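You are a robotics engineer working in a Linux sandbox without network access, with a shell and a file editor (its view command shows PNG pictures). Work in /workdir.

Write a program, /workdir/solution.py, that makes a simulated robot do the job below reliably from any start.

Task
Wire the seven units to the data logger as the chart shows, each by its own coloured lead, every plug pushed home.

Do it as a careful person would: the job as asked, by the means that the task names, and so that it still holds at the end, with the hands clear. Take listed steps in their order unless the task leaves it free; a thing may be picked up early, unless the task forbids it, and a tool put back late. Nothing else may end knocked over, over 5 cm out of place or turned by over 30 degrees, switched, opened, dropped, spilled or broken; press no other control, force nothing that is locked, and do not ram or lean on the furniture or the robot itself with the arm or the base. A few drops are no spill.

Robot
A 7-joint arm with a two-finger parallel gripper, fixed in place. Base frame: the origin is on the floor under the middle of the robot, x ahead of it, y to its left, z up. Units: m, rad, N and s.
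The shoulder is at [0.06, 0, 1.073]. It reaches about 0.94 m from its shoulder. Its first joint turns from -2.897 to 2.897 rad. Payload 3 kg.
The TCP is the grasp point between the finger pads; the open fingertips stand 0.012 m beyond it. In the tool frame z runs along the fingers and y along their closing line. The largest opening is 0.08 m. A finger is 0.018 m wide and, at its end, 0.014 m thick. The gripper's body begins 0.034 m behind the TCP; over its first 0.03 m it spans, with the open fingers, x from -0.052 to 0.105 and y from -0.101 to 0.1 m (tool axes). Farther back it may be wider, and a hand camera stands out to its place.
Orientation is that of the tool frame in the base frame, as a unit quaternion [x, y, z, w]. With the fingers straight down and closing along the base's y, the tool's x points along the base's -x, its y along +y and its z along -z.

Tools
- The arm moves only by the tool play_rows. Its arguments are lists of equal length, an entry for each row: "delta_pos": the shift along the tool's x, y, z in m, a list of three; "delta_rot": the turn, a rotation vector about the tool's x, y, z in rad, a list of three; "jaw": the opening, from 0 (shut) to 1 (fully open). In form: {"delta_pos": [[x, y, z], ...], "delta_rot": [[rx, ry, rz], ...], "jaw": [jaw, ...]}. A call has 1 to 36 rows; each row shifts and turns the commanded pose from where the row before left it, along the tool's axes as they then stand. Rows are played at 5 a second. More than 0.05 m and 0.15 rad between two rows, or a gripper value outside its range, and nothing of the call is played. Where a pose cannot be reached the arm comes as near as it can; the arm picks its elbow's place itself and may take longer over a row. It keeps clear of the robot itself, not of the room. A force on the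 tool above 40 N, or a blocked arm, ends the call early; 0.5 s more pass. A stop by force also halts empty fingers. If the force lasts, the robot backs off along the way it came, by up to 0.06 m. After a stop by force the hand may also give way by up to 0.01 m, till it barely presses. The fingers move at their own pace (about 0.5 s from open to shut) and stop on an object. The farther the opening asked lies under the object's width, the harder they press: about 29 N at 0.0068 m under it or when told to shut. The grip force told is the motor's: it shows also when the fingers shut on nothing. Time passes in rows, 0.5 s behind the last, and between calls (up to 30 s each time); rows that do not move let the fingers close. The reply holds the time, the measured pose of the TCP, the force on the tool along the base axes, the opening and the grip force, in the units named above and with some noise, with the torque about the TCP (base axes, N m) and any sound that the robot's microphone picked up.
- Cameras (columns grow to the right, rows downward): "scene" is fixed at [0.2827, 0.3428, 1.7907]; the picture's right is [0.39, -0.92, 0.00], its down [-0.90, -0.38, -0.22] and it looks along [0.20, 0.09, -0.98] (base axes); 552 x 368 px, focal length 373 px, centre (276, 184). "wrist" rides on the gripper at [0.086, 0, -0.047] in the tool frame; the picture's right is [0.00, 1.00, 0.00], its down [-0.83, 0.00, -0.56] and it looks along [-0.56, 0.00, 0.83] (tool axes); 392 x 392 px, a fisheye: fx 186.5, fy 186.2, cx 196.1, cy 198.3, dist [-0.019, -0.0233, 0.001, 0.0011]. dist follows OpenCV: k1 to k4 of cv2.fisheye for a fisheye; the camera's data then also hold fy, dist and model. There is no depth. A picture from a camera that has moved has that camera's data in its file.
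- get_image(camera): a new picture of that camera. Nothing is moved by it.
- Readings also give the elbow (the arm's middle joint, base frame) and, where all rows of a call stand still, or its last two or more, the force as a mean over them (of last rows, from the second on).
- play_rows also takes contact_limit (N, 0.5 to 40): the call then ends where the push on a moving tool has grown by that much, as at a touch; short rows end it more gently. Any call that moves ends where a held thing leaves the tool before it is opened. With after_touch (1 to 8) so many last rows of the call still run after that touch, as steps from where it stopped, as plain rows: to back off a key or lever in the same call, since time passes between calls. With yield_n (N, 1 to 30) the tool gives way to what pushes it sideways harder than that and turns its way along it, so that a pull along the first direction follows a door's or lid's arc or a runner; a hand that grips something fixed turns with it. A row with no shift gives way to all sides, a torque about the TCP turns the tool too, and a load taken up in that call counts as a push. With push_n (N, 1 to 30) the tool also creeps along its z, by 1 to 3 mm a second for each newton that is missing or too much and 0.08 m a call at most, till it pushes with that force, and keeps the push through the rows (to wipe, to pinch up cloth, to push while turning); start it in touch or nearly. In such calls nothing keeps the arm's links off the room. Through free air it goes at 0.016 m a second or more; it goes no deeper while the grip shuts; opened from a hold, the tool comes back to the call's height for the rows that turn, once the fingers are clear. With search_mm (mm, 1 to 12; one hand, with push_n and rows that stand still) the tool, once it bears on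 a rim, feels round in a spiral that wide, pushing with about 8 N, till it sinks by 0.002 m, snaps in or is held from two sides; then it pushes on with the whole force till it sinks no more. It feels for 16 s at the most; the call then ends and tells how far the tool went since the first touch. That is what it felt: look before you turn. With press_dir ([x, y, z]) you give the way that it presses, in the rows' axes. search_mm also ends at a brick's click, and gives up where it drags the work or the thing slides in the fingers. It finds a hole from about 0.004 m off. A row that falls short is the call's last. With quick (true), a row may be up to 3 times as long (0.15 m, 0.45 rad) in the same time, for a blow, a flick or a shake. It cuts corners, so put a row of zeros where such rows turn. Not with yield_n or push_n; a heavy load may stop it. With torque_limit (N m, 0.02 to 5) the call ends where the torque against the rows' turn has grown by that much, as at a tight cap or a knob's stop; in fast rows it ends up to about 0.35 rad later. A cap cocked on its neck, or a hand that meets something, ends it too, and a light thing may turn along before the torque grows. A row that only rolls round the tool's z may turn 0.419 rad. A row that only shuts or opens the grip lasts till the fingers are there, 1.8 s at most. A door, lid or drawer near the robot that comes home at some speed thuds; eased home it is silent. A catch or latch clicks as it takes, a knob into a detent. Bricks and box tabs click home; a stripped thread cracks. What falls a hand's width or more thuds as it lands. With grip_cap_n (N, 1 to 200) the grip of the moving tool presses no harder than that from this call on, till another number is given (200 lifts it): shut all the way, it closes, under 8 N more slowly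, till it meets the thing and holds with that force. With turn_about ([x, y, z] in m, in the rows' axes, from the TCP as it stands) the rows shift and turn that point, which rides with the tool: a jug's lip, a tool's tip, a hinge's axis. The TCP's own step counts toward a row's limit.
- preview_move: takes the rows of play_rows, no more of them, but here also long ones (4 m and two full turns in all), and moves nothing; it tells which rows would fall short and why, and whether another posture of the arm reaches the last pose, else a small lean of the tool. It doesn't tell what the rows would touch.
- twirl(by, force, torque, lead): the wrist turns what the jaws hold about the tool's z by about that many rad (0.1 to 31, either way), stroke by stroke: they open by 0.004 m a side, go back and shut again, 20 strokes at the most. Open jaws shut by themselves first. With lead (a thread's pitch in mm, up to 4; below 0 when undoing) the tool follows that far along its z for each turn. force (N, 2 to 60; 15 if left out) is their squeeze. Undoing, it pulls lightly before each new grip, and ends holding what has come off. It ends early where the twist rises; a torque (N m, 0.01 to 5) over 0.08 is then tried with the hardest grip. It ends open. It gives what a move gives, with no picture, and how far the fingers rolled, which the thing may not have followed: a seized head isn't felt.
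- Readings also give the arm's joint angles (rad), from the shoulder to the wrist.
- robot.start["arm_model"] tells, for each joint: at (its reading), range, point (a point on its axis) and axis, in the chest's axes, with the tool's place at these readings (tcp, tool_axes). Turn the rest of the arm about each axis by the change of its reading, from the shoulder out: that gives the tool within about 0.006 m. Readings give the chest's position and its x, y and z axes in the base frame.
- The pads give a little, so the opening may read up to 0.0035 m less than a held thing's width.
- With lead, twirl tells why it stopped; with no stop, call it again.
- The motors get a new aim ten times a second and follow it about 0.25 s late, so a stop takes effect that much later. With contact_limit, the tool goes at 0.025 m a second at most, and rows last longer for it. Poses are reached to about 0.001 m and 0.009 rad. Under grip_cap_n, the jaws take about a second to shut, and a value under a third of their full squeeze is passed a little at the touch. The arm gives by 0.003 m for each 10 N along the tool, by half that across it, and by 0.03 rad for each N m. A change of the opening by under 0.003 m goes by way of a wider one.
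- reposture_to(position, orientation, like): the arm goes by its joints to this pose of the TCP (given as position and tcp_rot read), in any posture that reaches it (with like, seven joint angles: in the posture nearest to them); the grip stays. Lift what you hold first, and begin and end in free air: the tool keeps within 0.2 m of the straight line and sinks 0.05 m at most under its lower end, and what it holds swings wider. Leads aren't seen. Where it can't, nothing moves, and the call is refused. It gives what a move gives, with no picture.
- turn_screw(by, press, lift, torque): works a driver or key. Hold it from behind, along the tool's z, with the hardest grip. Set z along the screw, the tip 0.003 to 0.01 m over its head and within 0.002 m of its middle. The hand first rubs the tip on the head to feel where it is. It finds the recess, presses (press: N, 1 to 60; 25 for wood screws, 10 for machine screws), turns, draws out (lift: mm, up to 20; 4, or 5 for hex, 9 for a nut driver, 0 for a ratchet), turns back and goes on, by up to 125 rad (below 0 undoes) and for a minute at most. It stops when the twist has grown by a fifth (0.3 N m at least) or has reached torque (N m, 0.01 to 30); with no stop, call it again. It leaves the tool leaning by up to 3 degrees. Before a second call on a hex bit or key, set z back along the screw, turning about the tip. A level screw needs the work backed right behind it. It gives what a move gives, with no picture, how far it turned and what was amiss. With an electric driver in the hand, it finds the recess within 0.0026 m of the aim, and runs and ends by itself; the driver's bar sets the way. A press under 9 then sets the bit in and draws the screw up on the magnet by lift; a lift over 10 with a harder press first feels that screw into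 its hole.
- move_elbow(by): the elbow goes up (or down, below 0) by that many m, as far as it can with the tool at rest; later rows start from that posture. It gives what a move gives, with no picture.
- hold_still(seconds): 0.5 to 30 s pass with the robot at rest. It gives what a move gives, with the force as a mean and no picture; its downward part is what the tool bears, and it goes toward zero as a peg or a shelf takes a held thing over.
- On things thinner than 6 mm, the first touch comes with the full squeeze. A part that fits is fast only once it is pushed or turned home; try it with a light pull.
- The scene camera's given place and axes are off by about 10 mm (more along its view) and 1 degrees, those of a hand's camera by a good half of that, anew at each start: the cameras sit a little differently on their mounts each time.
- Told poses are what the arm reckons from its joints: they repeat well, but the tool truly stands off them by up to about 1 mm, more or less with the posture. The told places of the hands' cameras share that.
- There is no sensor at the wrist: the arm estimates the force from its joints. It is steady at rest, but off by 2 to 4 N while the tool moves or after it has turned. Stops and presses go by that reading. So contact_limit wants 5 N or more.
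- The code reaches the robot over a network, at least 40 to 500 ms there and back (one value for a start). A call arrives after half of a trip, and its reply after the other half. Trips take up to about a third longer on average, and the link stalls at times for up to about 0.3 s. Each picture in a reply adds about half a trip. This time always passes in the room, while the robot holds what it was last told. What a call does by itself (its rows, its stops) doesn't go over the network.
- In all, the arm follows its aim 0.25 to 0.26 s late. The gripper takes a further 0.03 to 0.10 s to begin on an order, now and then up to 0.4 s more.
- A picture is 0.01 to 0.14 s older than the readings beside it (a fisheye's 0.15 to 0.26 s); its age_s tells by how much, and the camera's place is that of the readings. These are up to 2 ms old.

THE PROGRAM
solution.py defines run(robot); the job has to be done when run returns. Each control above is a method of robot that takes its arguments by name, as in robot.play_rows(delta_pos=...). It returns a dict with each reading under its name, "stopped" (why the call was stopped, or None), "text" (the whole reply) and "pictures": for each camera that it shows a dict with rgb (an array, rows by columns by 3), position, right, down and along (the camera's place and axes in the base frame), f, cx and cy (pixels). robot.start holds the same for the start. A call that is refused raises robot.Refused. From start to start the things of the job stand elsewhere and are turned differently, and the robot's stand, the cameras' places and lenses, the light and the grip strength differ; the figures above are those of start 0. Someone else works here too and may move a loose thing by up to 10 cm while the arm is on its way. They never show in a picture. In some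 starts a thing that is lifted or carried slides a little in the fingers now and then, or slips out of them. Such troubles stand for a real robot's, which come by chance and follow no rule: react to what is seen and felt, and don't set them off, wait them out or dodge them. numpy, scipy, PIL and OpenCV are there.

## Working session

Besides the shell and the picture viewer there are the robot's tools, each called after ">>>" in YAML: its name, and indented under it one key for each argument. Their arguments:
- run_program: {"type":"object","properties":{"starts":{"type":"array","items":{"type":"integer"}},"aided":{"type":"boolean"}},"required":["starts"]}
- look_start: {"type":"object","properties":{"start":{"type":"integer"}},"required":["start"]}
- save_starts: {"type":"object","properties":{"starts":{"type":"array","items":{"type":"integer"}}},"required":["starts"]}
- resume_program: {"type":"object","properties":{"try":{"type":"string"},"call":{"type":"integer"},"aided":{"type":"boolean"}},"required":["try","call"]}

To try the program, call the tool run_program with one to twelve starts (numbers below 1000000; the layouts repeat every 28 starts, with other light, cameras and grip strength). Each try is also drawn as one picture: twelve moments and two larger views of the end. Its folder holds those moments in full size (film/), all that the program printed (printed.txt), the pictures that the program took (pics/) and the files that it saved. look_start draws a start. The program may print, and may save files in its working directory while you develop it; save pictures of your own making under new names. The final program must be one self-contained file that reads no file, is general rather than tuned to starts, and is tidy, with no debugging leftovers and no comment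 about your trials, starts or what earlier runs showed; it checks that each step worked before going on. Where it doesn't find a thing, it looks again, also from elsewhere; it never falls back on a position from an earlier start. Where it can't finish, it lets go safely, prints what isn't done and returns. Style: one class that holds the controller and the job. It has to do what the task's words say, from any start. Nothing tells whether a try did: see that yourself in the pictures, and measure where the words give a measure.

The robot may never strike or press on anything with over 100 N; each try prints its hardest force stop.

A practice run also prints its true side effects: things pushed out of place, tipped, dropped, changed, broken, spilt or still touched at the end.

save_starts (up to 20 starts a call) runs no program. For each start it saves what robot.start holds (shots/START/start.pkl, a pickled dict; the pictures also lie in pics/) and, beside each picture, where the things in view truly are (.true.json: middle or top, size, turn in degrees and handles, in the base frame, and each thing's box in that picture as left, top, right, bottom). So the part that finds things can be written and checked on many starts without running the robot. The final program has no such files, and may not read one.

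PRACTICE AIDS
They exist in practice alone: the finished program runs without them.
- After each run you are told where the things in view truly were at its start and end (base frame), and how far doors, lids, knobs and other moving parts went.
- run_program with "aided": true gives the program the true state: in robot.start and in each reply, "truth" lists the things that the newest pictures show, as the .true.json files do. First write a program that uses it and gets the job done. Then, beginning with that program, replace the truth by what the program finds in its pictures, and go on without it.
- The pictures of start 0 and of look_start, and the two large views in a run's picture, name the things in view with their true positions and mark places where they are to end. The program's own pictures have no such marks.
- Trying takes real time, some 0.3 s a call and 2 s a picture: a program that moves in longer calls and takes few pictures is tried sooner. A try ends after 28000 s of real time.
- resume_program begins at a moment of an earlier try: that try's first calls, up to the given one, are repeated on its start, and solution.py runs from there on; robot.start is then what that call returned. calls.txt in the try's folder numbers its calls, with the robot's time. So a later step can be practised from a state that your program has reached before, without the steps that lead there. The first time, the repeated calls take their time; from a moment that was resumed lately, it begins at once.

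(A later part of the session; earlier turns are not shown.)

```bash
cd /workdir; cat > endpics2.py <<'EOF'
import sys, glob, os
import numpy as np, cv2
run=sys.argv[1]; n=int(sys.argv[2])
fs=sorted(glob.glob(f'runs/{run}/pics/*_wrist.png'), key=lambda f:int(os.path.basename(f).split('_')[0]))[-n:]
ims=[]
for f in fs:
    im=cv2.imread(f)[20:210, 40:352]
    im=cv2.resize(im,None,fx=1.5,fy=1.5,interpolation=cv2.INTER_CUBIC)
    im=np.clip((im/255.)**0.75*255,0,255).astype(np.uint8)
    cv2.putText(im,run[4:]+':'+os.path.basename(f).split('_')[0],(3,14),0,0.45,(0,255,255),1)
    ims.append(im)
while len(ims)%4: ims.append(ims[0]*0)
cv2.imwrite(sys.argv[3],np.vstack([np.hstack(ims[i:i+4]) for i in range(0,len(ims),4)]))
EOF
python3 endpics2.py 039_start102 12 v/e1.png; python3 endpics2.py 039_start96 12 v/e2.png; grep -n "def inspect" -A75 solution.py
```

```text
1369:    def inspect(self):
1370-        """Look at the plugs in their sockets: push home those that stand out, strike off those that are gone."""
1371-        self.sounds, doubtful = [], list(self.filled)
1372-        for last in (False, False, False, True):
1373-            self.loose = {}
1374-            for socket, plug in self.sight_plugs(doubtful).items():
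1375-                if plug.match < 0.3:
1376-                    print(f"the {plug.colour} plug has come out of {socket.name}")
1377-                    del self.filled[socket]
1378-                    self.lying.append(plug._replace(centre=self.seated(socket, plug.colour).centre - 0.06 * AHEAD))
1379-                elif self.gap(plug) > 0.001 or abs(self.heading(plug.axes)) > 0.085:
1380-                    self.loose[socket] = plug
1381-            if last or not self.loose:
1382-                return
1383-            for socket, plug in self.loose.items():
1384-                try:
1385-                    self.press_home(socket, -BODY / 2 - self.gap(plug))
1386-                except self.Failed as why:
1387-                    print(why)
1388-                self.let_go()
1389-            doubtful = [socket for socket in self.filled if any(abs(socket.x - other.x) < 0.05 for other in self.loose)]
1390-
1391-    def wire(self, order):
1392-        """Plug in lead after lead; one that keeps failing waits until the others have had their turn."""
1393-        tries, last, inspected = Counter(), None, False
1394-        while True:
1395-            waiting = [colour for colour in order if self.open_ends(colour) and tries[colour] < TRIES]
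1396-            if inspected and not waiting and "pop" not in self.sounds:
1397-                return
1398-            inspected = not waiting or "pop" in self.sounds
1399-            try:
1400-                if inspected:
1401-                    self.inspect()
1402-                    continue
1403-                colour = min(waiting, key=lambda colour: tries[colour] // 8)
1404-                if colour != last:
1405-                    self.laid, self.missed, last = [], [], colour
1406-                tries[colour] += 1
1407-                self.advance(colour)
1408-            except (self.Failed, self.robot.Refused) as why:
1409-                print(why)
1410-                self.put_down()
1411-
1412-    def work(self):
1413-        try:
1414-            self.find_devices()
1415-            self.read_chart()
1416-            scene = self.survey_table()
1417-            self.feel_table(scene)
1418-            self.wire(self.plan_order(scene))
1419-        except (self.Failed, self.robot.Refused) as why:
1420-            print(why)
1421-            self.put_down()
1422-        self.move((np.r_[self.place[:2], max(self.place[2], 0.2)], None, FAST), jaw=0.08, rest=1)
1423-        if not self.chart:
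1424-            print("Not done: no unit is wired.")
1425-        for colour in self.chart:
1426-            for socket in self.open_ends(colour):
1427-                print(f"Not done: the {colour} lead is not plugged into {socket.name}.")
1428-        for socket, plug in self.loose.items():
1429-            print(f"Not done: the {plug.colour} plug does not look fully home in {socket.name}.")
1430-
1431-
1432-def run(robot):
1433-    Wiring(robot).work()
```

View /workdir/v/e1.png

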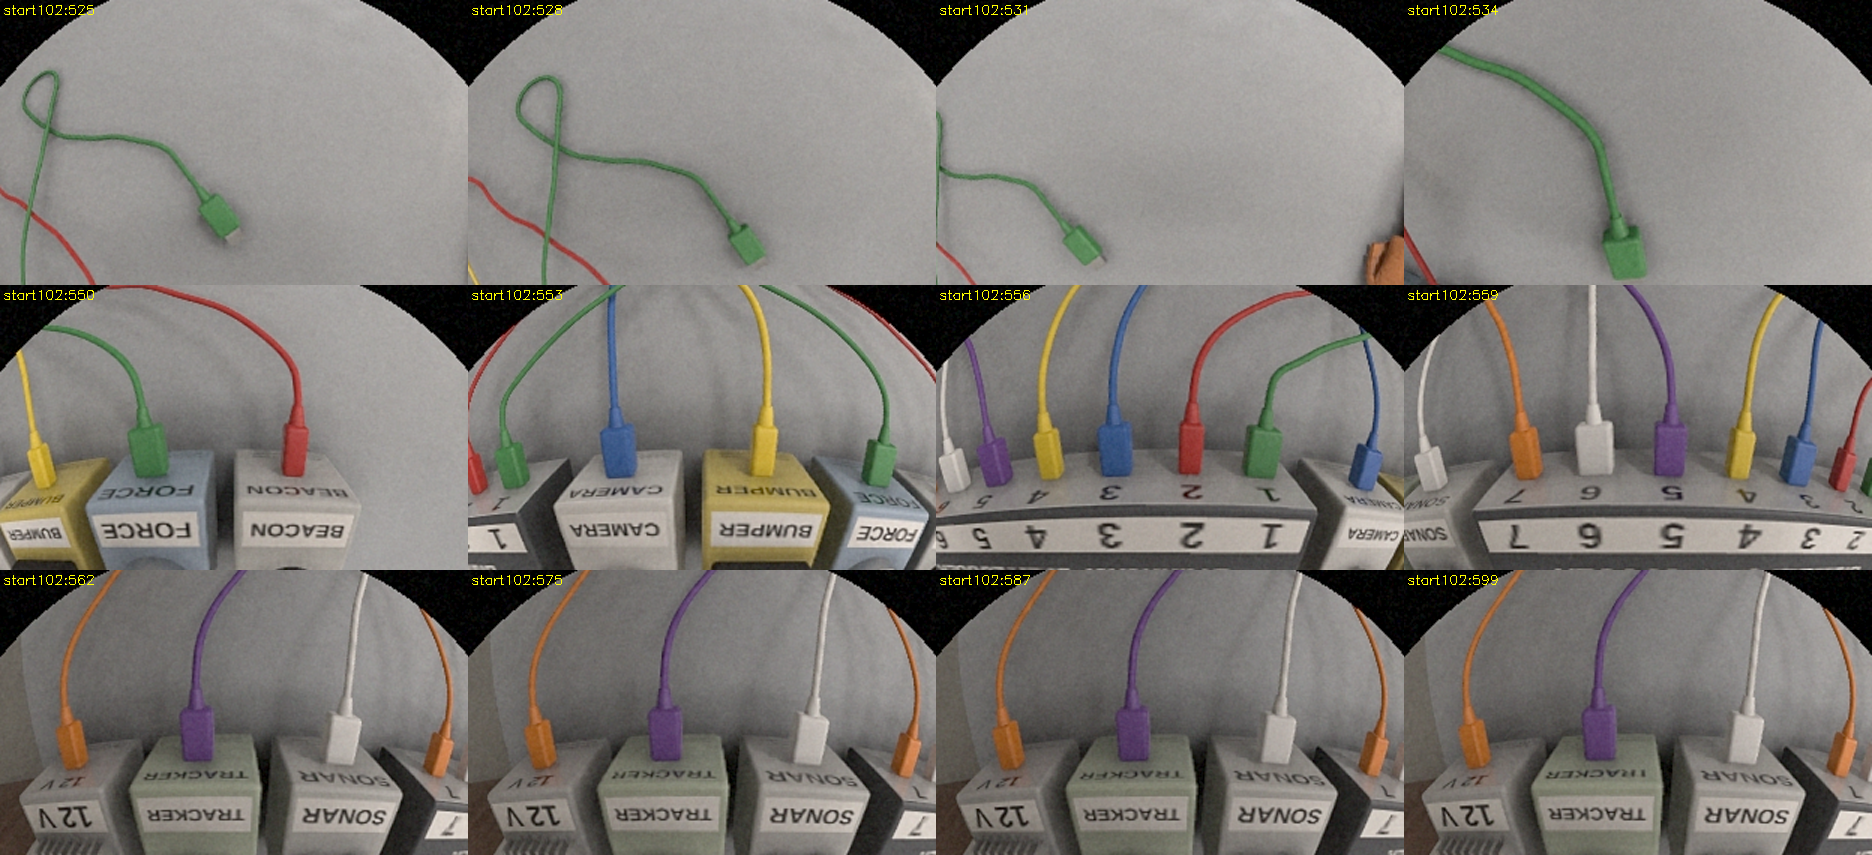

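View /workdir/v/e2.png

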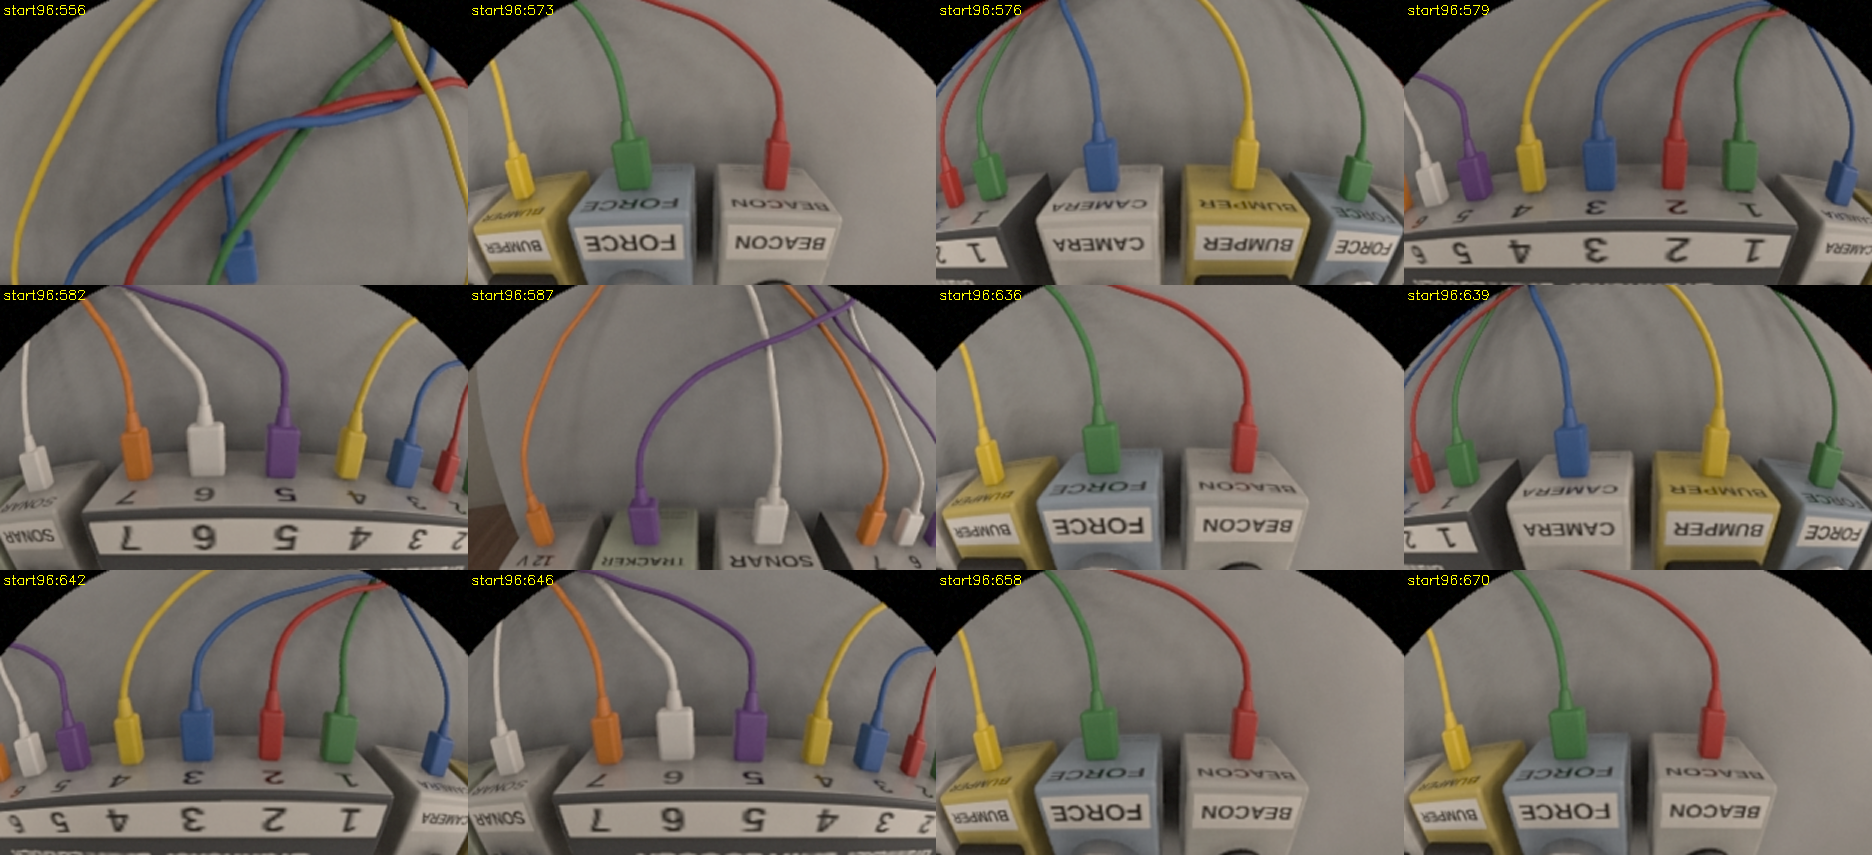

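```bash
cd /workdir && sed -n 1,140p solution.py
```

```text
"""Wire seven units to a data logger, each by its own coloured lead.

Places are given in the bench frame: x runs along the row of devices, y into their front
faces and z up from the table, with the origin under the logger's middle port.
"""
from collections import Counter, namedtuple
from functools import partial
from itertools import combinations, permutations, product
from types import SimpleNamespace

import cv2
import numpy as np
from scipy.ndimage import map_coordinates
from scipy.optimize import least_squares, linear_sum_assignment
from scipy.spatial.transform import Rotation

UP = np.array([0.0, 0.0, 1.0])
AHEAD = np.array([0.0, 1.0, 0.0])

# The equipment. A kind of plug: its body, the length of its metal tip and its socket's mouth.
Kind = namedtuple("Kind", "width height tip mouth round")
JACK = Kind(0.012, 0.012, 0.014, (0.0044, 0.0044), True)
BARREL = Kind(0.013, 0.013, 0.011, (0.0064, 0.0064), True)
FLAT = Kind(0.018, 0.012, 0.009, (0.0133, 0.0057), False)
TALL = Kind(0.016, 0.014, 0.013, (0.0132, 0.0091), False)
BODY, SLEEVE, BEVEL, CABLE = 0.028, 0.010, 0.0012, 0.47
LEADS = {"red": JACK, "green": FLAT, "yellow": JACK, "blue": TALL,
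         "white": FLAT, "purple": TALL, "orange": BARREL}
HUES = {"red": 2, "orange": 23, "yellow": 46, "green": 123, "blue": 220, "purple": 270}
Plug = namedtuple("Plug", "colour centre axes match")
Socket = namedtuple("Socket", "name x kind")
UNITS = [Socket("BEACON", -0.4125, JACK), Socket("FORCE", -0.3375, FLAT),
         Socket("BUMPER", -0.2625, JACK), Socket("CAMERA", -0.1875, TALL),
         Socket("SONAR", 0.1875, FLAT), Socket("TRACKER", 0.2625, TALL),
         Socket("12 V", 0.3375, BARREL)]
PORTS = [Socket(f"port {i + 1}", 0.038 * (i - 3), kind)
         for i, kind in enumerate((FLAT, JACK, TALL, JACK, TALL, FLAT, BARREL))]
SOCKET_Z, HOUSING_Z = 0.040, 0.076
USUAL_TABLE_Z, TABLE_FRONT, TABLE_END = 0.74, -0.31, 0.37

# The chart: where its board stands, and its layout in pixels once it is set straight.
CHART_FOOT, CHART_LEAN = 0.16, 0.45
PITCH, LETTER_SIZE, DIGIT_SIZE, BAR = 40, 21, 25, (240, 390)
NAME_COLUMN, PORT_COLUMN = slice(20, 236), slice(500, 610)
CHART_VIEWS = [((0, -0.03, 0.27), 0.8), ((0.03, -0.01, 0.26), 0.9), ((-0.04, -0.01, 0.26), 0.9),
               ((0, -0.08, 0.25), 0.8), ((0.06, -0.05, 0.28), 0.8), ((-0.07, -0.05, 0.28), 0.8)]

CAMERA, FINGER, FINGERTIP = np.array([0.086, 0, -0.047]), 0.015, 0.012
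TILT, UPRIGHT, FLIPPED = 0.24, 0.05, 2.3
FAST, SLOW = 0.045, 0.004
PINCH_Z, GRIP_Z, CARRY_Z = 0.0135, 0.016, 0.075
HEADROOM, ASIDE = 0.02, [-0.04, -0.03, -0.02, -0.01, 0.01, 0.02, 0.03, 0.04]
LIFT_REACH = 0.05
HOVER_Y = -0.125
TRIES = 24
SOCKET_VIEWS = [((0, -0.10, 0.12), 0, 0.25), ((0, -0.06, 0.10), 0.6, 0.3), ((0, -0.07, 0.13), 0, -0.1),
                ((0, -0.06, 0.10), -0.6, 0.3), ((0.21, -0.09, 0.10), 0, 0.25), ((-0.3, -0.08, 0.10), 0, 0.25),
                ((0, -0.06, 0.13), 0, 0.65)]
STATIONS = [(-0.33, -0.15), (-0.05, -0.15), (0.22, -0.15)]
CORNERS = [(-0.19, -0.1), (0.09, -0.1), (0.3, -0.24), (0.05, -0.27), (-0.22, -0.27), (-0.48, -0.2)]
SEAT_STATIONS = (-0.375, -0.225, -0.06, 0.06, 0.25)
# How far a plug may be shifted and turned, in its own axes, from where it is thought to be.
FLAT_ON_TABLE, LIFTED = [0.01, 0.01, 0, 0, 0, 0.8], [0.004, 0.004, 0.004, 0.1, 0, 0.1]
IN_SOCKET, COCKED = [0.0005, 0.004, 0.001, 0.02, 0, 0], [0.002, 0.001, 0, 0, 0, 0.1]
# Maps of the table have a cell for each square millimetre.
MAP_CORNER, MAP_SHAPE = np.array([-0.7, -0.42]), (480, 1200)
HEIGHTS = np.arange(-0.0055, 0.065, 0.004)
Grip = namedtuple("Grip", "cost place heading width opening shallow run aside floor")
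Hold = namedtuple("Hold", "cost grip back pointing")


class Wiring:
    class Failed(Exception):
        """A step that did not work."""

    def __init__(self, robot):
        self.robot = robot
        self.reply = robot.start
        self.origin, self.axes = np.array([0.0, 0.0, USUAL_TABLE_Z]), np.eye(3)
        self.mount = np.zeros(6)
        self.jaw = 1.0
        self.aim = self.measured()
        self.chart, self.filled, self.loose = {}, {}, {}
        self.sights, self.lying, self.missed, self.laid, self.sounds = [], [], [], [], []
        self.upsets = 0

    # ---------------------------------------------------------------- moving

    @staticmethod
    def forward(heading):
        return np.array([-np.sin(heading), np.cos(heading), 0.0])

    @staticmethod
    def level(heading):
        return Rotation.from_rotvec(heading * UP).as_matrix()

    @staticmethod
    def heading(axes):
        return np.arctan2(-axes[0, 1], axes[1, 1])

    @staticmethod
    def hand(heading=0.0, tilt=TILT):
        """The tool's axes: fingers down and leaning ahead by tilt, the camera behind them."""
        turn = Rotation.from_euler("xz", [tilt, heading]).as_matrix()
        return turn @ np.array([[0.0, -1.0, 0.0], [-1.0, 0.0, 0.0], [0.0, 0.0, -1.0]])

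    def measured(self):
        return np.array(self.reply["position"]), Rotation.from_quat(self.reply["tcp_rot"]).as_matrix()

    def measured_place(self):
        return self.on_bench(self.measured())[0]

    def on_bench(self, pose):
        return (pose[0] - self.origin) @ self.axes, self.axes.T @ pose[1]

    @property
    def place(self):
        return self.on_bench(self.aim)[0]

    @property
    def turn(self):
        return self.on_bench(self.aim)[1]

    def rows(self, legs):
        """Rows through the legs (place, axes or None, step), and the pose where they end."""
        place, turn = self.on_bench(self.aim)
        shifts, turns = [], []
        for goal, axes, step in legs:
            way = np.asarray(goal, float) - place
            spin = np.zeros(3) if axes is None else Rotation.from_matrix(turn.T @ axes).as_rotvec()
            count = int(np.ceil(max(1, np.linalg.norm(way) / step, np.linalg.norm(spin) / 0.14)))
            for _ in range(count):
                shifts.append((way @ turn / count).tolist())
                turns.append((spin / count).tolist())
                turn = turn @ Rotation.from_rotvec(spin / count).as_matrix()
            place = place + way
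        return shifts, turns, (self.origin + self.axes @ place, self.axes @ turn)

    def move(self, *legs, jaw=None, rest=0, **options):
        """Play the legs, then rest rows. Tells whether nothing stopped the arm."""
```

```bash
cd /workdir && sed -n 1085,1370p solution.py
```

```text
        self.move(jaw=0.04, rest=3)
        self.move((spot + 0.04 * UP, axes, 0.02), (spot + 0.04 * UP, square, 0.02))
        self.moved(plug, spot)

    def moved(self, plug, *places):
        """Note that a plug has left its place, and where it is to be sought now."""
        self.lying = [plug._replace(centre=place) for place in places] + [
            other for other in self.lying if np.linalg.norm(other.centre - plug.centre) > 0.012]

    def holds(self, size):
        return abs(self.reply["width"] - (size - 0.0008)) < 0.001

    def let_go(self, opening=0.013):
        """Open a little and rise clear."""
        self.move(jaw=max(self.reply["width"] + 0.005, opening, self.jaw * 0.08), rest=2)
        away = -self.turn[:, 2] / -self.turn[2, 2]
        self.move((self.place + 0.012 * away - 0.003 * AHEAD, None, 0.013),
                  (self.place + max(0.09 - self.place[2], 0.012) * away - 0.003 * AHEAD, None, 0.025))

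    def cable_offset(self, colour, grip):
        """How far a cable runs beside a grip, as seen from close by."""
        self.travel(np.r_[grip.place[:2], 0.08 + 0.7 * grip.floor], self.hand(grip.heading, self.lean(grip)),
                    jaw=0.06, rest=2)
        view, across = self.look(), np.arange(-0.007, 0.0072, 0.0005)
        spots = grip.place + self.grid(across, np.arange(-0.003, 0.0035, 0.001), 0.0) @ self.level(grip.heading).T
        shown = self.pick(self.lead_masks(view)[colour], self.project(view, spots)).mean(0)
        if shown.max() < 0.25:
            raise self.Failed(f"the {colour} cable no longer lies where it did")
        return self.level(grip.heading)[:, 0] * (shown @ across) / shown.sum()

    def pinch(self, scene, plug, hold):
        """Take a hold on a plug or on its cable, and come off the table with it."""
        grip = hold.grip
        self.missed.append((grip.place, 0.012))
        if hold.back < 0.027:
            shift = self.look_again(scene, plug, grip, self.lean(grip)).centre - plug.centre
        else:
            shift = self.cable_offset(plug.colour, grip)
        height = grip.floor + PINCH_Z + 0.004 * grip.shallow + 0.006 * (self.lean(grip) - UPRIGHT)
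        place = np.r_[(grip.place + shift)[:2], height]
        aside = grip.aside * self.level(grip.heading)[:, 0]
        if self.lower(place, aside, grip.opening) > 0.004:
            raise self.Failed(f"something lies in the way of the fingers at the {plug.colour} lead")
        self.move(jaw=0, rest=1)
        if not max(0.0015, grip.width - 0.007) < self.reply["width"] < grip.width + 0.003:
            raise self.Failed(f"the fingers closed to {self.reply['width']:.4f} m on the {plug.colour} lead")
        self.missed.pop()
        self.move((self.place + aside + 0.004 * UP, None, 0.007))

    def lift(self, plug, hold, goal):
        """Lift a plug out of the clutter and lay it down at a goal, pointing at the faces."""
        pointing = (hold.pointing + np.pi) % (2 * np.pi) - np.pi
        heading = np.clip(hold.grip.heading - pointing, -2.1, 2.1)
        trail = self.forward(pointing + heading - hold.grip.heading)
        retreat = (0.03 + max(plug.centre[1] + 0.01, 0)) * (hold.back > 0)
        back = self.place + 0.014 * UP - retreat * self.forward(pointing)
        back[1] = min(back[1], self.place[1])
        down = np.r_[(goal - hold.back * trail)[:2], PINCH_Z + np.interp(hold.back, (0.035, 0.05), (0.007, 0.015))]
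        while not self.hand_fits(down, heading):
            down[1] -= 0.01
        high = 0.06 + max(0.5 * abs(hold.back), 2 * hold.grip.floor)
        over = np.r_[(down + (0.01 + hold.back / 2) * trail)[:2], high]
        self.moved(plug, down + hold.back * trail)
        if not self.move((back, None, 0.012), (np.r_[back[:2], high], None, 0.02),
                         (over, self.hand(heading, self.lean(hold.grip)), 0.02),
                         (down + 0.012 * UP + 0.008 * trail, None, 0.012)):
            raise self.Failed(f"the {plug.colour} lead caught on its way")
        self.move((down, None, SLOW), contact_limit=6)

    def drag(self, plug, hold, goal):
        """Pull a plug along the table by its cable, the fingers just over what lies there."""
        line, here = (plug.centre - goal) * [1, 1, 0], self.place
        self.moved(plug, goal + hold.back * line / np.linalg.norm(line))
        if not self.move((here + 0.012 * UP, None, 0.006), (goal + (here[2] + 0.012) * UP, None, 0.008)):
            raise self.Failed(f"the {plug.colour} lead caught on its way")

    def draw_out(self, scene, plug, hold, goal):
        """Bring a plug to where the fingers have room."""
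        self.pinch(scene, plug, hold)
        (self.lift if hold.back < LIFT_REACH else self.drag)(plug, hold, goal)
        self.laid.append(self.lying[0].centre * [1, 1, 0])
        # A cable may spring up between the fingers; they open wide so as not to take it along.
        self.let_go(np.interp(hold.back, (0.035, 0.05), (0.013, 0.05)))

    # ---------------------------------------------------------------- plugging in

    @staticmethod
    def seated(socket, colour):
        return Plug(colour, np.array([socket.x, -BODY / 2, SOCKET_Z]), np.eye(3), 1)

    def seated_ends(self, colour):
        return [self.seated(socket, colour) for socket in self.chart[colour] if socket in self.filled]

    def stance(self, socket):
        """The hand's tilt, and the roll of a round plug, with which the arm reaches a socket."""
        stances = [(TILT, 0), (0.34, 0)] + [(0.34, roll) for roll in (-0.12, -0.22, -0.32) if socket.kind.round]
        for tilt, roll in stances:
            axes = Rotation.from_rotvec(roll * AHEAD).as_matrix() @ self.hand(0, tilt)
            if self.reaches([socket.x, -0.002, SOCKET_Z + 0.01], axes):
                break
        return tilt, roll

    @staticmethod
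    def carrying(held, centre, roll):
        """The tool's pose that puts the held plug at a place, pointing at the faces."""
        axes = Rotation.from_rotvec(roll * AHEAD).as_matrix() @ held.axes.T
        return centre - axes @ held.centre, axes

    def carry(self, held, socket, roll):
        """Bring the held plug close before a socket."""
        here = self.place
        home, axes = self.carrying(held, self.seated(socket, held.colour).centre, roll)
        goal = home - (socket.kind.tip + 0.007) * AHEAD
        self.move((np.r_[here[:2], 0.04], None, 0.015), (np.r_[here[0], min(here[1], -0.07), CARRY_Z], None, 0.025),
                  (np.r_[goal[0], -0.07, CARRY_Z], axes, 0.03), (np.r_[goal[:2], CARRY_Z], None, 0.02),
                  (goal, None, 0.012), rest=2)
        if self.reply["stopped"] or not self.holds(socket.kind.width):
            raise self.Failed(f"the {held.colour} plug slipped or caught on its way")

    def push(self, depth, limit):
        """Push straight ahead, up to a depth or a force."""
        self.move((np.r_[self.place[0], depth, self.place[2]], None, 0.001), contact_limit=limit)

    def regrip(self, socket, depth, tilt, roll):
        """Grip a plug that stands in a socket, its middle at this depth, anew and square."""
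        turn = Rotation.from_rotvec(roll * AHEAD).as_matrix()
        place = np.array([socket.x, depth, SOCKET_Z]) + turn @ [0, -0.003, 0.009]
        self.move(jaw=socket.kind.width + 0.009, rest=2)
        self.move((place, turn @ self.hand(0, tilt), SLOW), contact_limit=8)
        self.move(jaw=0, rest=1)
        if not -0.003 < self.reply["width"] - socket.kind.width < 0.005:
            raise self.Failed(f"the fingers found no plug in {socket.name}")

    def insert(self, held, socket, tilt, roll):
        """Put the held plug into the socket before it and push it home."""
        home, axes = self.carrying(held, self.seated(socket, held.colour).centre, roll)
        tip, heard = socket.kind.tip, len(self.sounds)

        def snapped():
            return "snap" in self.sounds[heard:]

        self.move((home - (tip + 0.003) * AHEAD, axes, 0.004))
        self.push(home[1] + 0.003, 10)
        if not snapped() and self.measured_place()[1] < home[1] - tip + 0.0035:
            self.move((home - (tip + 0.001) * AHEAD, axes, 0.004))
            self.move(rest=2, push_n=15, search_mm=4, press_dir=(AHEAD @ self.turn).tolist())
            self.aim = self.measured()
            astray = np.linalg.norm((self.place - home)[::2]) > 0.006
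            if not snapped() and (astray or self.place[1] < home[1] - tip + 0.003):
                self.move((np.r_[self.place[0], home[1] - tip - 0.012, self.place[2]], None, SLOW))
                raise self.Failed(f"the {held.colour} plug did not find the mouth of {socket.name}")
        if not snapped():
            self.move((self.place - 0.001 * AHEAD, None, 0.002))
            self.push(home[1] + 0.008, 24)
        if not snapped():
            self.move((self.place - 0.001 * AHEAD, None, 0.002))
            self.regrip(socket, min(self.place[1] - home[1], 0) - BODY / 2, tilt, roll)
            self.push(self.place[1] + 0.015, 28)
        if not snapped():
            self.move((self.place - 0.025 * AHEAD, None, 0.003))
            raise self.Failed(f"the {held.colour} plug did not go home in {socket.name}")
        self.move((self.place - 0.0005 * AHEAD, None, 0.002))
        self.let_go()
        self.filled[socket] = held.colour

    def press_home(self, socket, depth):
        """Push home a plug that stands out of its socket, its middle at this depth."""
        tilt, roll = self.stance(socket)
        turn = Rotation.from_rotvec(roll * AHEAD).as_matrix()
        above = np.array([socket.x, depth, SOCKET_Z]) + turn @ [0, -0.008, 0.032]
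        self.travel(above, turn @ self.hand(0, tilt), jaw=socket.kind.width + 0.009)
        self.regrip(socket, depth, tilt, roll)
        self.push(self.place[1] - depth - BODY / 2 + 0.006, 24)
        self.move((self.place - 0.0005 * AHEAD, None, 0.002))

    def put_down(self):
        """Lay down whatever the fingers hold, back from the faces, and rise clear."""
        if self.jaw == 0 and self.reply["width"] > 0.002 and self.place[2] > 0.028:
            here = self.place
            things = [plug.centre for plug in self.lying] + [[socket.x, -0.1, 0] for socket in self.filled]
            spots = self.grid(np.clip(here[0] + np.arange(-0.06, 0.065, 0.01), -0.5, 0.32), min(here[1], -0.11), 0.0)
            spot = max(spots, key=lambda spot: min([np.linalg.norm(spot - thing) for thing in things] + [0.06])
                       - 0.2 * abs(spot[0] - here[0]))
            self.move((np.r_[here[:2], CARRY_Z], None, 0.015), (spot + CARRY_Z * UP, self.hand(), 0.02),
                      (spot + 0.035 * UP, None, 0.012))
            self.move((spot + (GRIP_Z + 0.004) * UP, None, SLOW), contact_limit=6)
        self.let_go()

    # ---------------------------------------------------------------- the job

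    def open_ends(self, colour):
        return sorted((socket for socket in self.chart[colour] if socket not in self.filled), key=lambda end: end.x)

    def course(self, colour):
        """Points along the V in which a lead will come to lie."""
        left, right = sorted(socket.x for socket in self.chart[colour])
        depth = 0.045 + np.sqrt(0.22 ** 2 - min(right - left, 0.4) ** 2 / 4)
        corners = np.array([[left, 0], [left, -0.048], [(left + right) / 2, -depth], [right, -0.048], [right, 0]])
        return np.vstack([np.linspace(a, b, 30) for a, b in zip(corners, corners[1:])])

    def plan_order(self, scene):
        """The order of the leads in which each is least hindered by those before it and those after it."""
        harm = dict.fromkeys(permutations(LEADS, 2), 0.0)
        for plug in scene.plugs:
            beside = self.footprint(plug, 0.014, 0.02, 0.018)
            cable = self.stroke([plug.centre] + [place for place, _ in self.trace(scene, plug)], 1)
            for other, cover in scene.cover.items():
                if other != plug.colour:
                    harm[plug.colour, other] += min((cover * beside).sum() / 300, 0.6) + (cover * cable).sum() / 10
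                    gap = np.linalg.norm(self.course(other) - plug.centre[:2], axis=1).min()
                    harm[other, plug.colour] += np.interp(gap, (0.015, 0.035, 0.07), (1, 0.3, 0))
        order = min(permutations(LEADS), key=lambda order: sum(harm[pair] for pair in combinations(order, 2)))
        return order

    def socket_for(self, plug, twins):
        """The open socket that suits a plug best, and what it costs to cross its twin or to shut that in."""
        def bother(socket):
            other = [end for end in self.chart[plug.colour] if end != socket][0]
            return sum(3 * ((twin.centre[0] - plug.centre[0]) * (other.x - socket.x) < 0)
                       + 6 * (abs(twin.centre[0] - socket.x) < 0.04 and twin.centre[1] > -0.075) for twin in twins)

        socket = min(self.open_ends(plug.colour), key=lambda socket: bother(socket) - abs(socket.x - plug.centre[0]))
        return socket, bother(socket)

    def choices(self, scene, plug, path, twins=()):
        """The ways to go on with a free plug, each with its cost: to plug it in, or to draw it out first."""
        socket, bother = self.socket_for(plug, twins)
        areas = self.clutter(scene, plug, path)
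        grip = self.plan_grip(plug, areas) if plug.match else None
        draw = self.plan_draw(plug, path, areas) if not grip or grip.cost + bother + len(self.missed) > 2.5 else None
        merit = 10 * abs(socket.x - plug.centre[0]) * (not bother) - 10 * max(0.8 - plug.match, 0)
        if grip:
            yield grip.cost + bother + len(self.missed) - merit, partial(self.plug_in, scene, plug, path, grip, socket)
        if draw:
            yield draw[0].cost + 2 + 1.5 * len(self.laid) - merit, partial(self.draw_out, scene, plug, *draw)

    def plug_in(self, scene, plug, path, grip, socket):
        tilt, roll = self.stance(socket)
        held = self.take(scene, plug, path, grip, tilt)
        self.moved(plug)
        self.carry(held, socket, roll)
        self.insert(held, socket, tilt, roll)
        self.laid, self.missed, self.upsets = [], [], 0

    def advance(self, colour):
        """One attempt to put a free plug of the lead into one of its open sockets, or to free a plug for that."""
        view, choices = self.seek(colour), []
        if view:
            scene = self.survey(view)
            plugs = [self.refit(scene, plug, *scene.views) for plug in scene.plugs if plug.colour == colour]
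            for plug in plugs:
                path, twins = self.own_cable(scene, plug), [twin for twin in plugs if twin is not plug]
                if plug.match > 0.45 and plug.centre[2] < 0.017:
                    choices += self.choices(scene, plug, path, twins)
                elif plug.match > 0.3 and len(path) > 10:
                    choices += self.choices(scene, plug._replace(match=0), path)
        if not choices:
            scene = self.survey_table()
            for plug, path in self.loose_ends(scene, colour):
                choices += self.choices(scene, plug, path)
        if not choices:
            raise self.Failed(f"no hold was found on the {colour} lead")
        min(choices, key=lambda choice: choice[0])[1]()

    def sight_plugs(self, sockets):
        """Each of these sockets with its plug as it is seen."""
        seen = {}
        for x in SEAT_STATIONS:
            near = [socket for socket in sockets if min(SEAT_STATIONS, key=lambda at: abs(at - socket.x)) == x]
            view = self.hover([x, -0.06, 0.18], 0.1) if near else None
            for socket in near:
                home = self.seated(socket, self.filled[socket])
                # A face may have the plug's own colour, so the fit goes by the plug's rear end.
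                face = self.grid(socket.x + np.linspace(-0.04, 0.04, 5), 0.0, [0, SOCKET_Z, HOUSING_Z])
                rear = home._replace(centre=home.centre - 0.006 * AHEAD)
                view.ignored = self.shape(view, [face]) * (1 - self.outline(view, [rear]))
                seen[socket] = self.fit_plug([view], self.fit_plug([view], home, IN_SOCKET), COCKED)
        return seen

    @staticmethod
    def gap(plug):
        """How far a plug that is seen in its socket stands out. A coloured one's dim rear edge does not show."""
        return -BODY / 2 - plug.centre[1] + (0.0002 if plug.colour == "white" else 0.0014)

    def inspect(self):
        """Look at the plugs in their sockets: push home those that stand out, strike off those that are gone."""
```

```bash
cd /workdir && ls src; cat mk.sh; cat final.py; cat brief.sh; cat mkx.py; cat src/y3.py; cat src/x2.py
```

```text
a_head.py
b_motion.py
c_camera.py
d_locate.py
e_chart.py
f_plugs.py
g_map.py
h_take.py
i_insert.py
j_job.py
x1.py
x2.py
x3.py
x4.py
x5.py
xx.py
y0.py
y1.py
y2.py
y3.py
zdev.py
#!/bin/bash
cd /workdir; cat src/[a-w]_*.py src/zdev.py src/$1.py > solution.py; python3 -m py_compile solution.py
import glob,re,py_compile,sys
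parts=[open(p).read().strip('\n') for p in sorted(glob.glob('src/[a-w]_*.py'))]
s='\n\n'.join(parts)
s=re.sub(r'^ *self\.note\(.*\)\n','',s+'\n',flags=re.M)
assert 'self.note' not in s
s=s.rstrip('\n')+'\n\n\ndef run(robot):\n    Wiring(robot).work()\n'
out=sys.argv[1] if len(sys.argv)>1 else 'solution.py'
open(out,'w').write(s); py_compile.compile(out,doraise=True)
print(len(s.splitlines()),'lines')
for i,l in enumerate(s.splitlines(),1):
    if len(l)>120: print(i,len(l),l.strip()[:60])
names=set(re.findall(r'\b[A-Z][A-Z_]+\b',s.split('class Wiring')[0]))|set(re.findall(r'def (\w+)',s))
print('used once:',[n for n in names if len(re.findall(r'\b'+n+r'\b',s))<2])
#!/bin/bash
# brief.sh RUN : only the unusual lines
f=runs/$1/dev.txt; [ -f $f ] || f=runs/$1/printed.txt
grep -v "^     seat \|^     near\|^     entry\|^     hand\|press .*snap\|grip c0\.[0-9]\|it sank and bears" $f | cut -c1-170 | awk '{k=$0; if (k!=p) print; p=k}'
# mkx.py RUN call exp : build a resumable experiment
import sys,pickle,numpy as np,subprocess
run,call,exp=sys.argv[1],int(sys.argv[2]),sys.argv[3]
cal=[np.asarray(a).tolist() for a in pickle.load(open(f'runs/{run}/cal.pkl','rb'))]
N=pickle.load(open(f'runs/{run}/notes.pkl','rb'))
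filled=[n for n in N if n[1]<=call+3][-1][4]
last=N[-1][4]
open('src/xx.py','w').write(f'''
CAL={cal}; FILLED={filled}; LAST={last}
def run(robot):
    import contextlib, sys
    rec=Rec(robot); w=Dev(rec)
    w.origin,w.axes,w.mount=map(np.array,CAL); w.jaw=min(robot.start['width']/0.08,1)
    by={{s.name:s for s in UNITS+PORTS}}; w.filled={{by[n]:c for n,c in FILLED}}
    w.chart={{}}; ports={{c:by[n] for n,c in LAST if n.startswith('port')}}
    for c,u in zip(LEADS,UNITS): w.chart[c]=(u,ports.get(c) or [p for p in PORTS if p.kind==u.kind and p not in ports.values()][0])
    with open('dev.txt','w',buffering=1) as f, contextlib.redirect_stdout(f):
        try: w.note('found'); experiment(w)
        except Exception: traceback.print_exc(file=sys.stdout)
        finally: rec.save()
    print(open('dev.txt').read()[-5000:])
'''+open(f'src/{exp}.py').read())
subprocess.run(['./mk.sh','xx'])
def experiment(w):
    w.inspect(); print('loose',list(w.loose),len(w.filled))
def run(robot):
    import contextlib, sys
    rec=Rec(robot); w=Dev(rec)
    with open('dev.txt','w',buffering=1) as f, contextlib.redirect_stdout(f):
        try: w.work()
        except Exception: traceback.print_exc(file=sys.stdout)
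        finally: rec.save()
    L=open('dev.txt').read().splitlines()
    print('FILLED',len(w.filled),'draws',sum('DRAW' in l for l in L),'pops',sum('HEARD' in l for l in L),'notes',sum(l[:1] not in ' [' for l in L)-2,'Traceback'*any('Traceback' in l for l in L))
```

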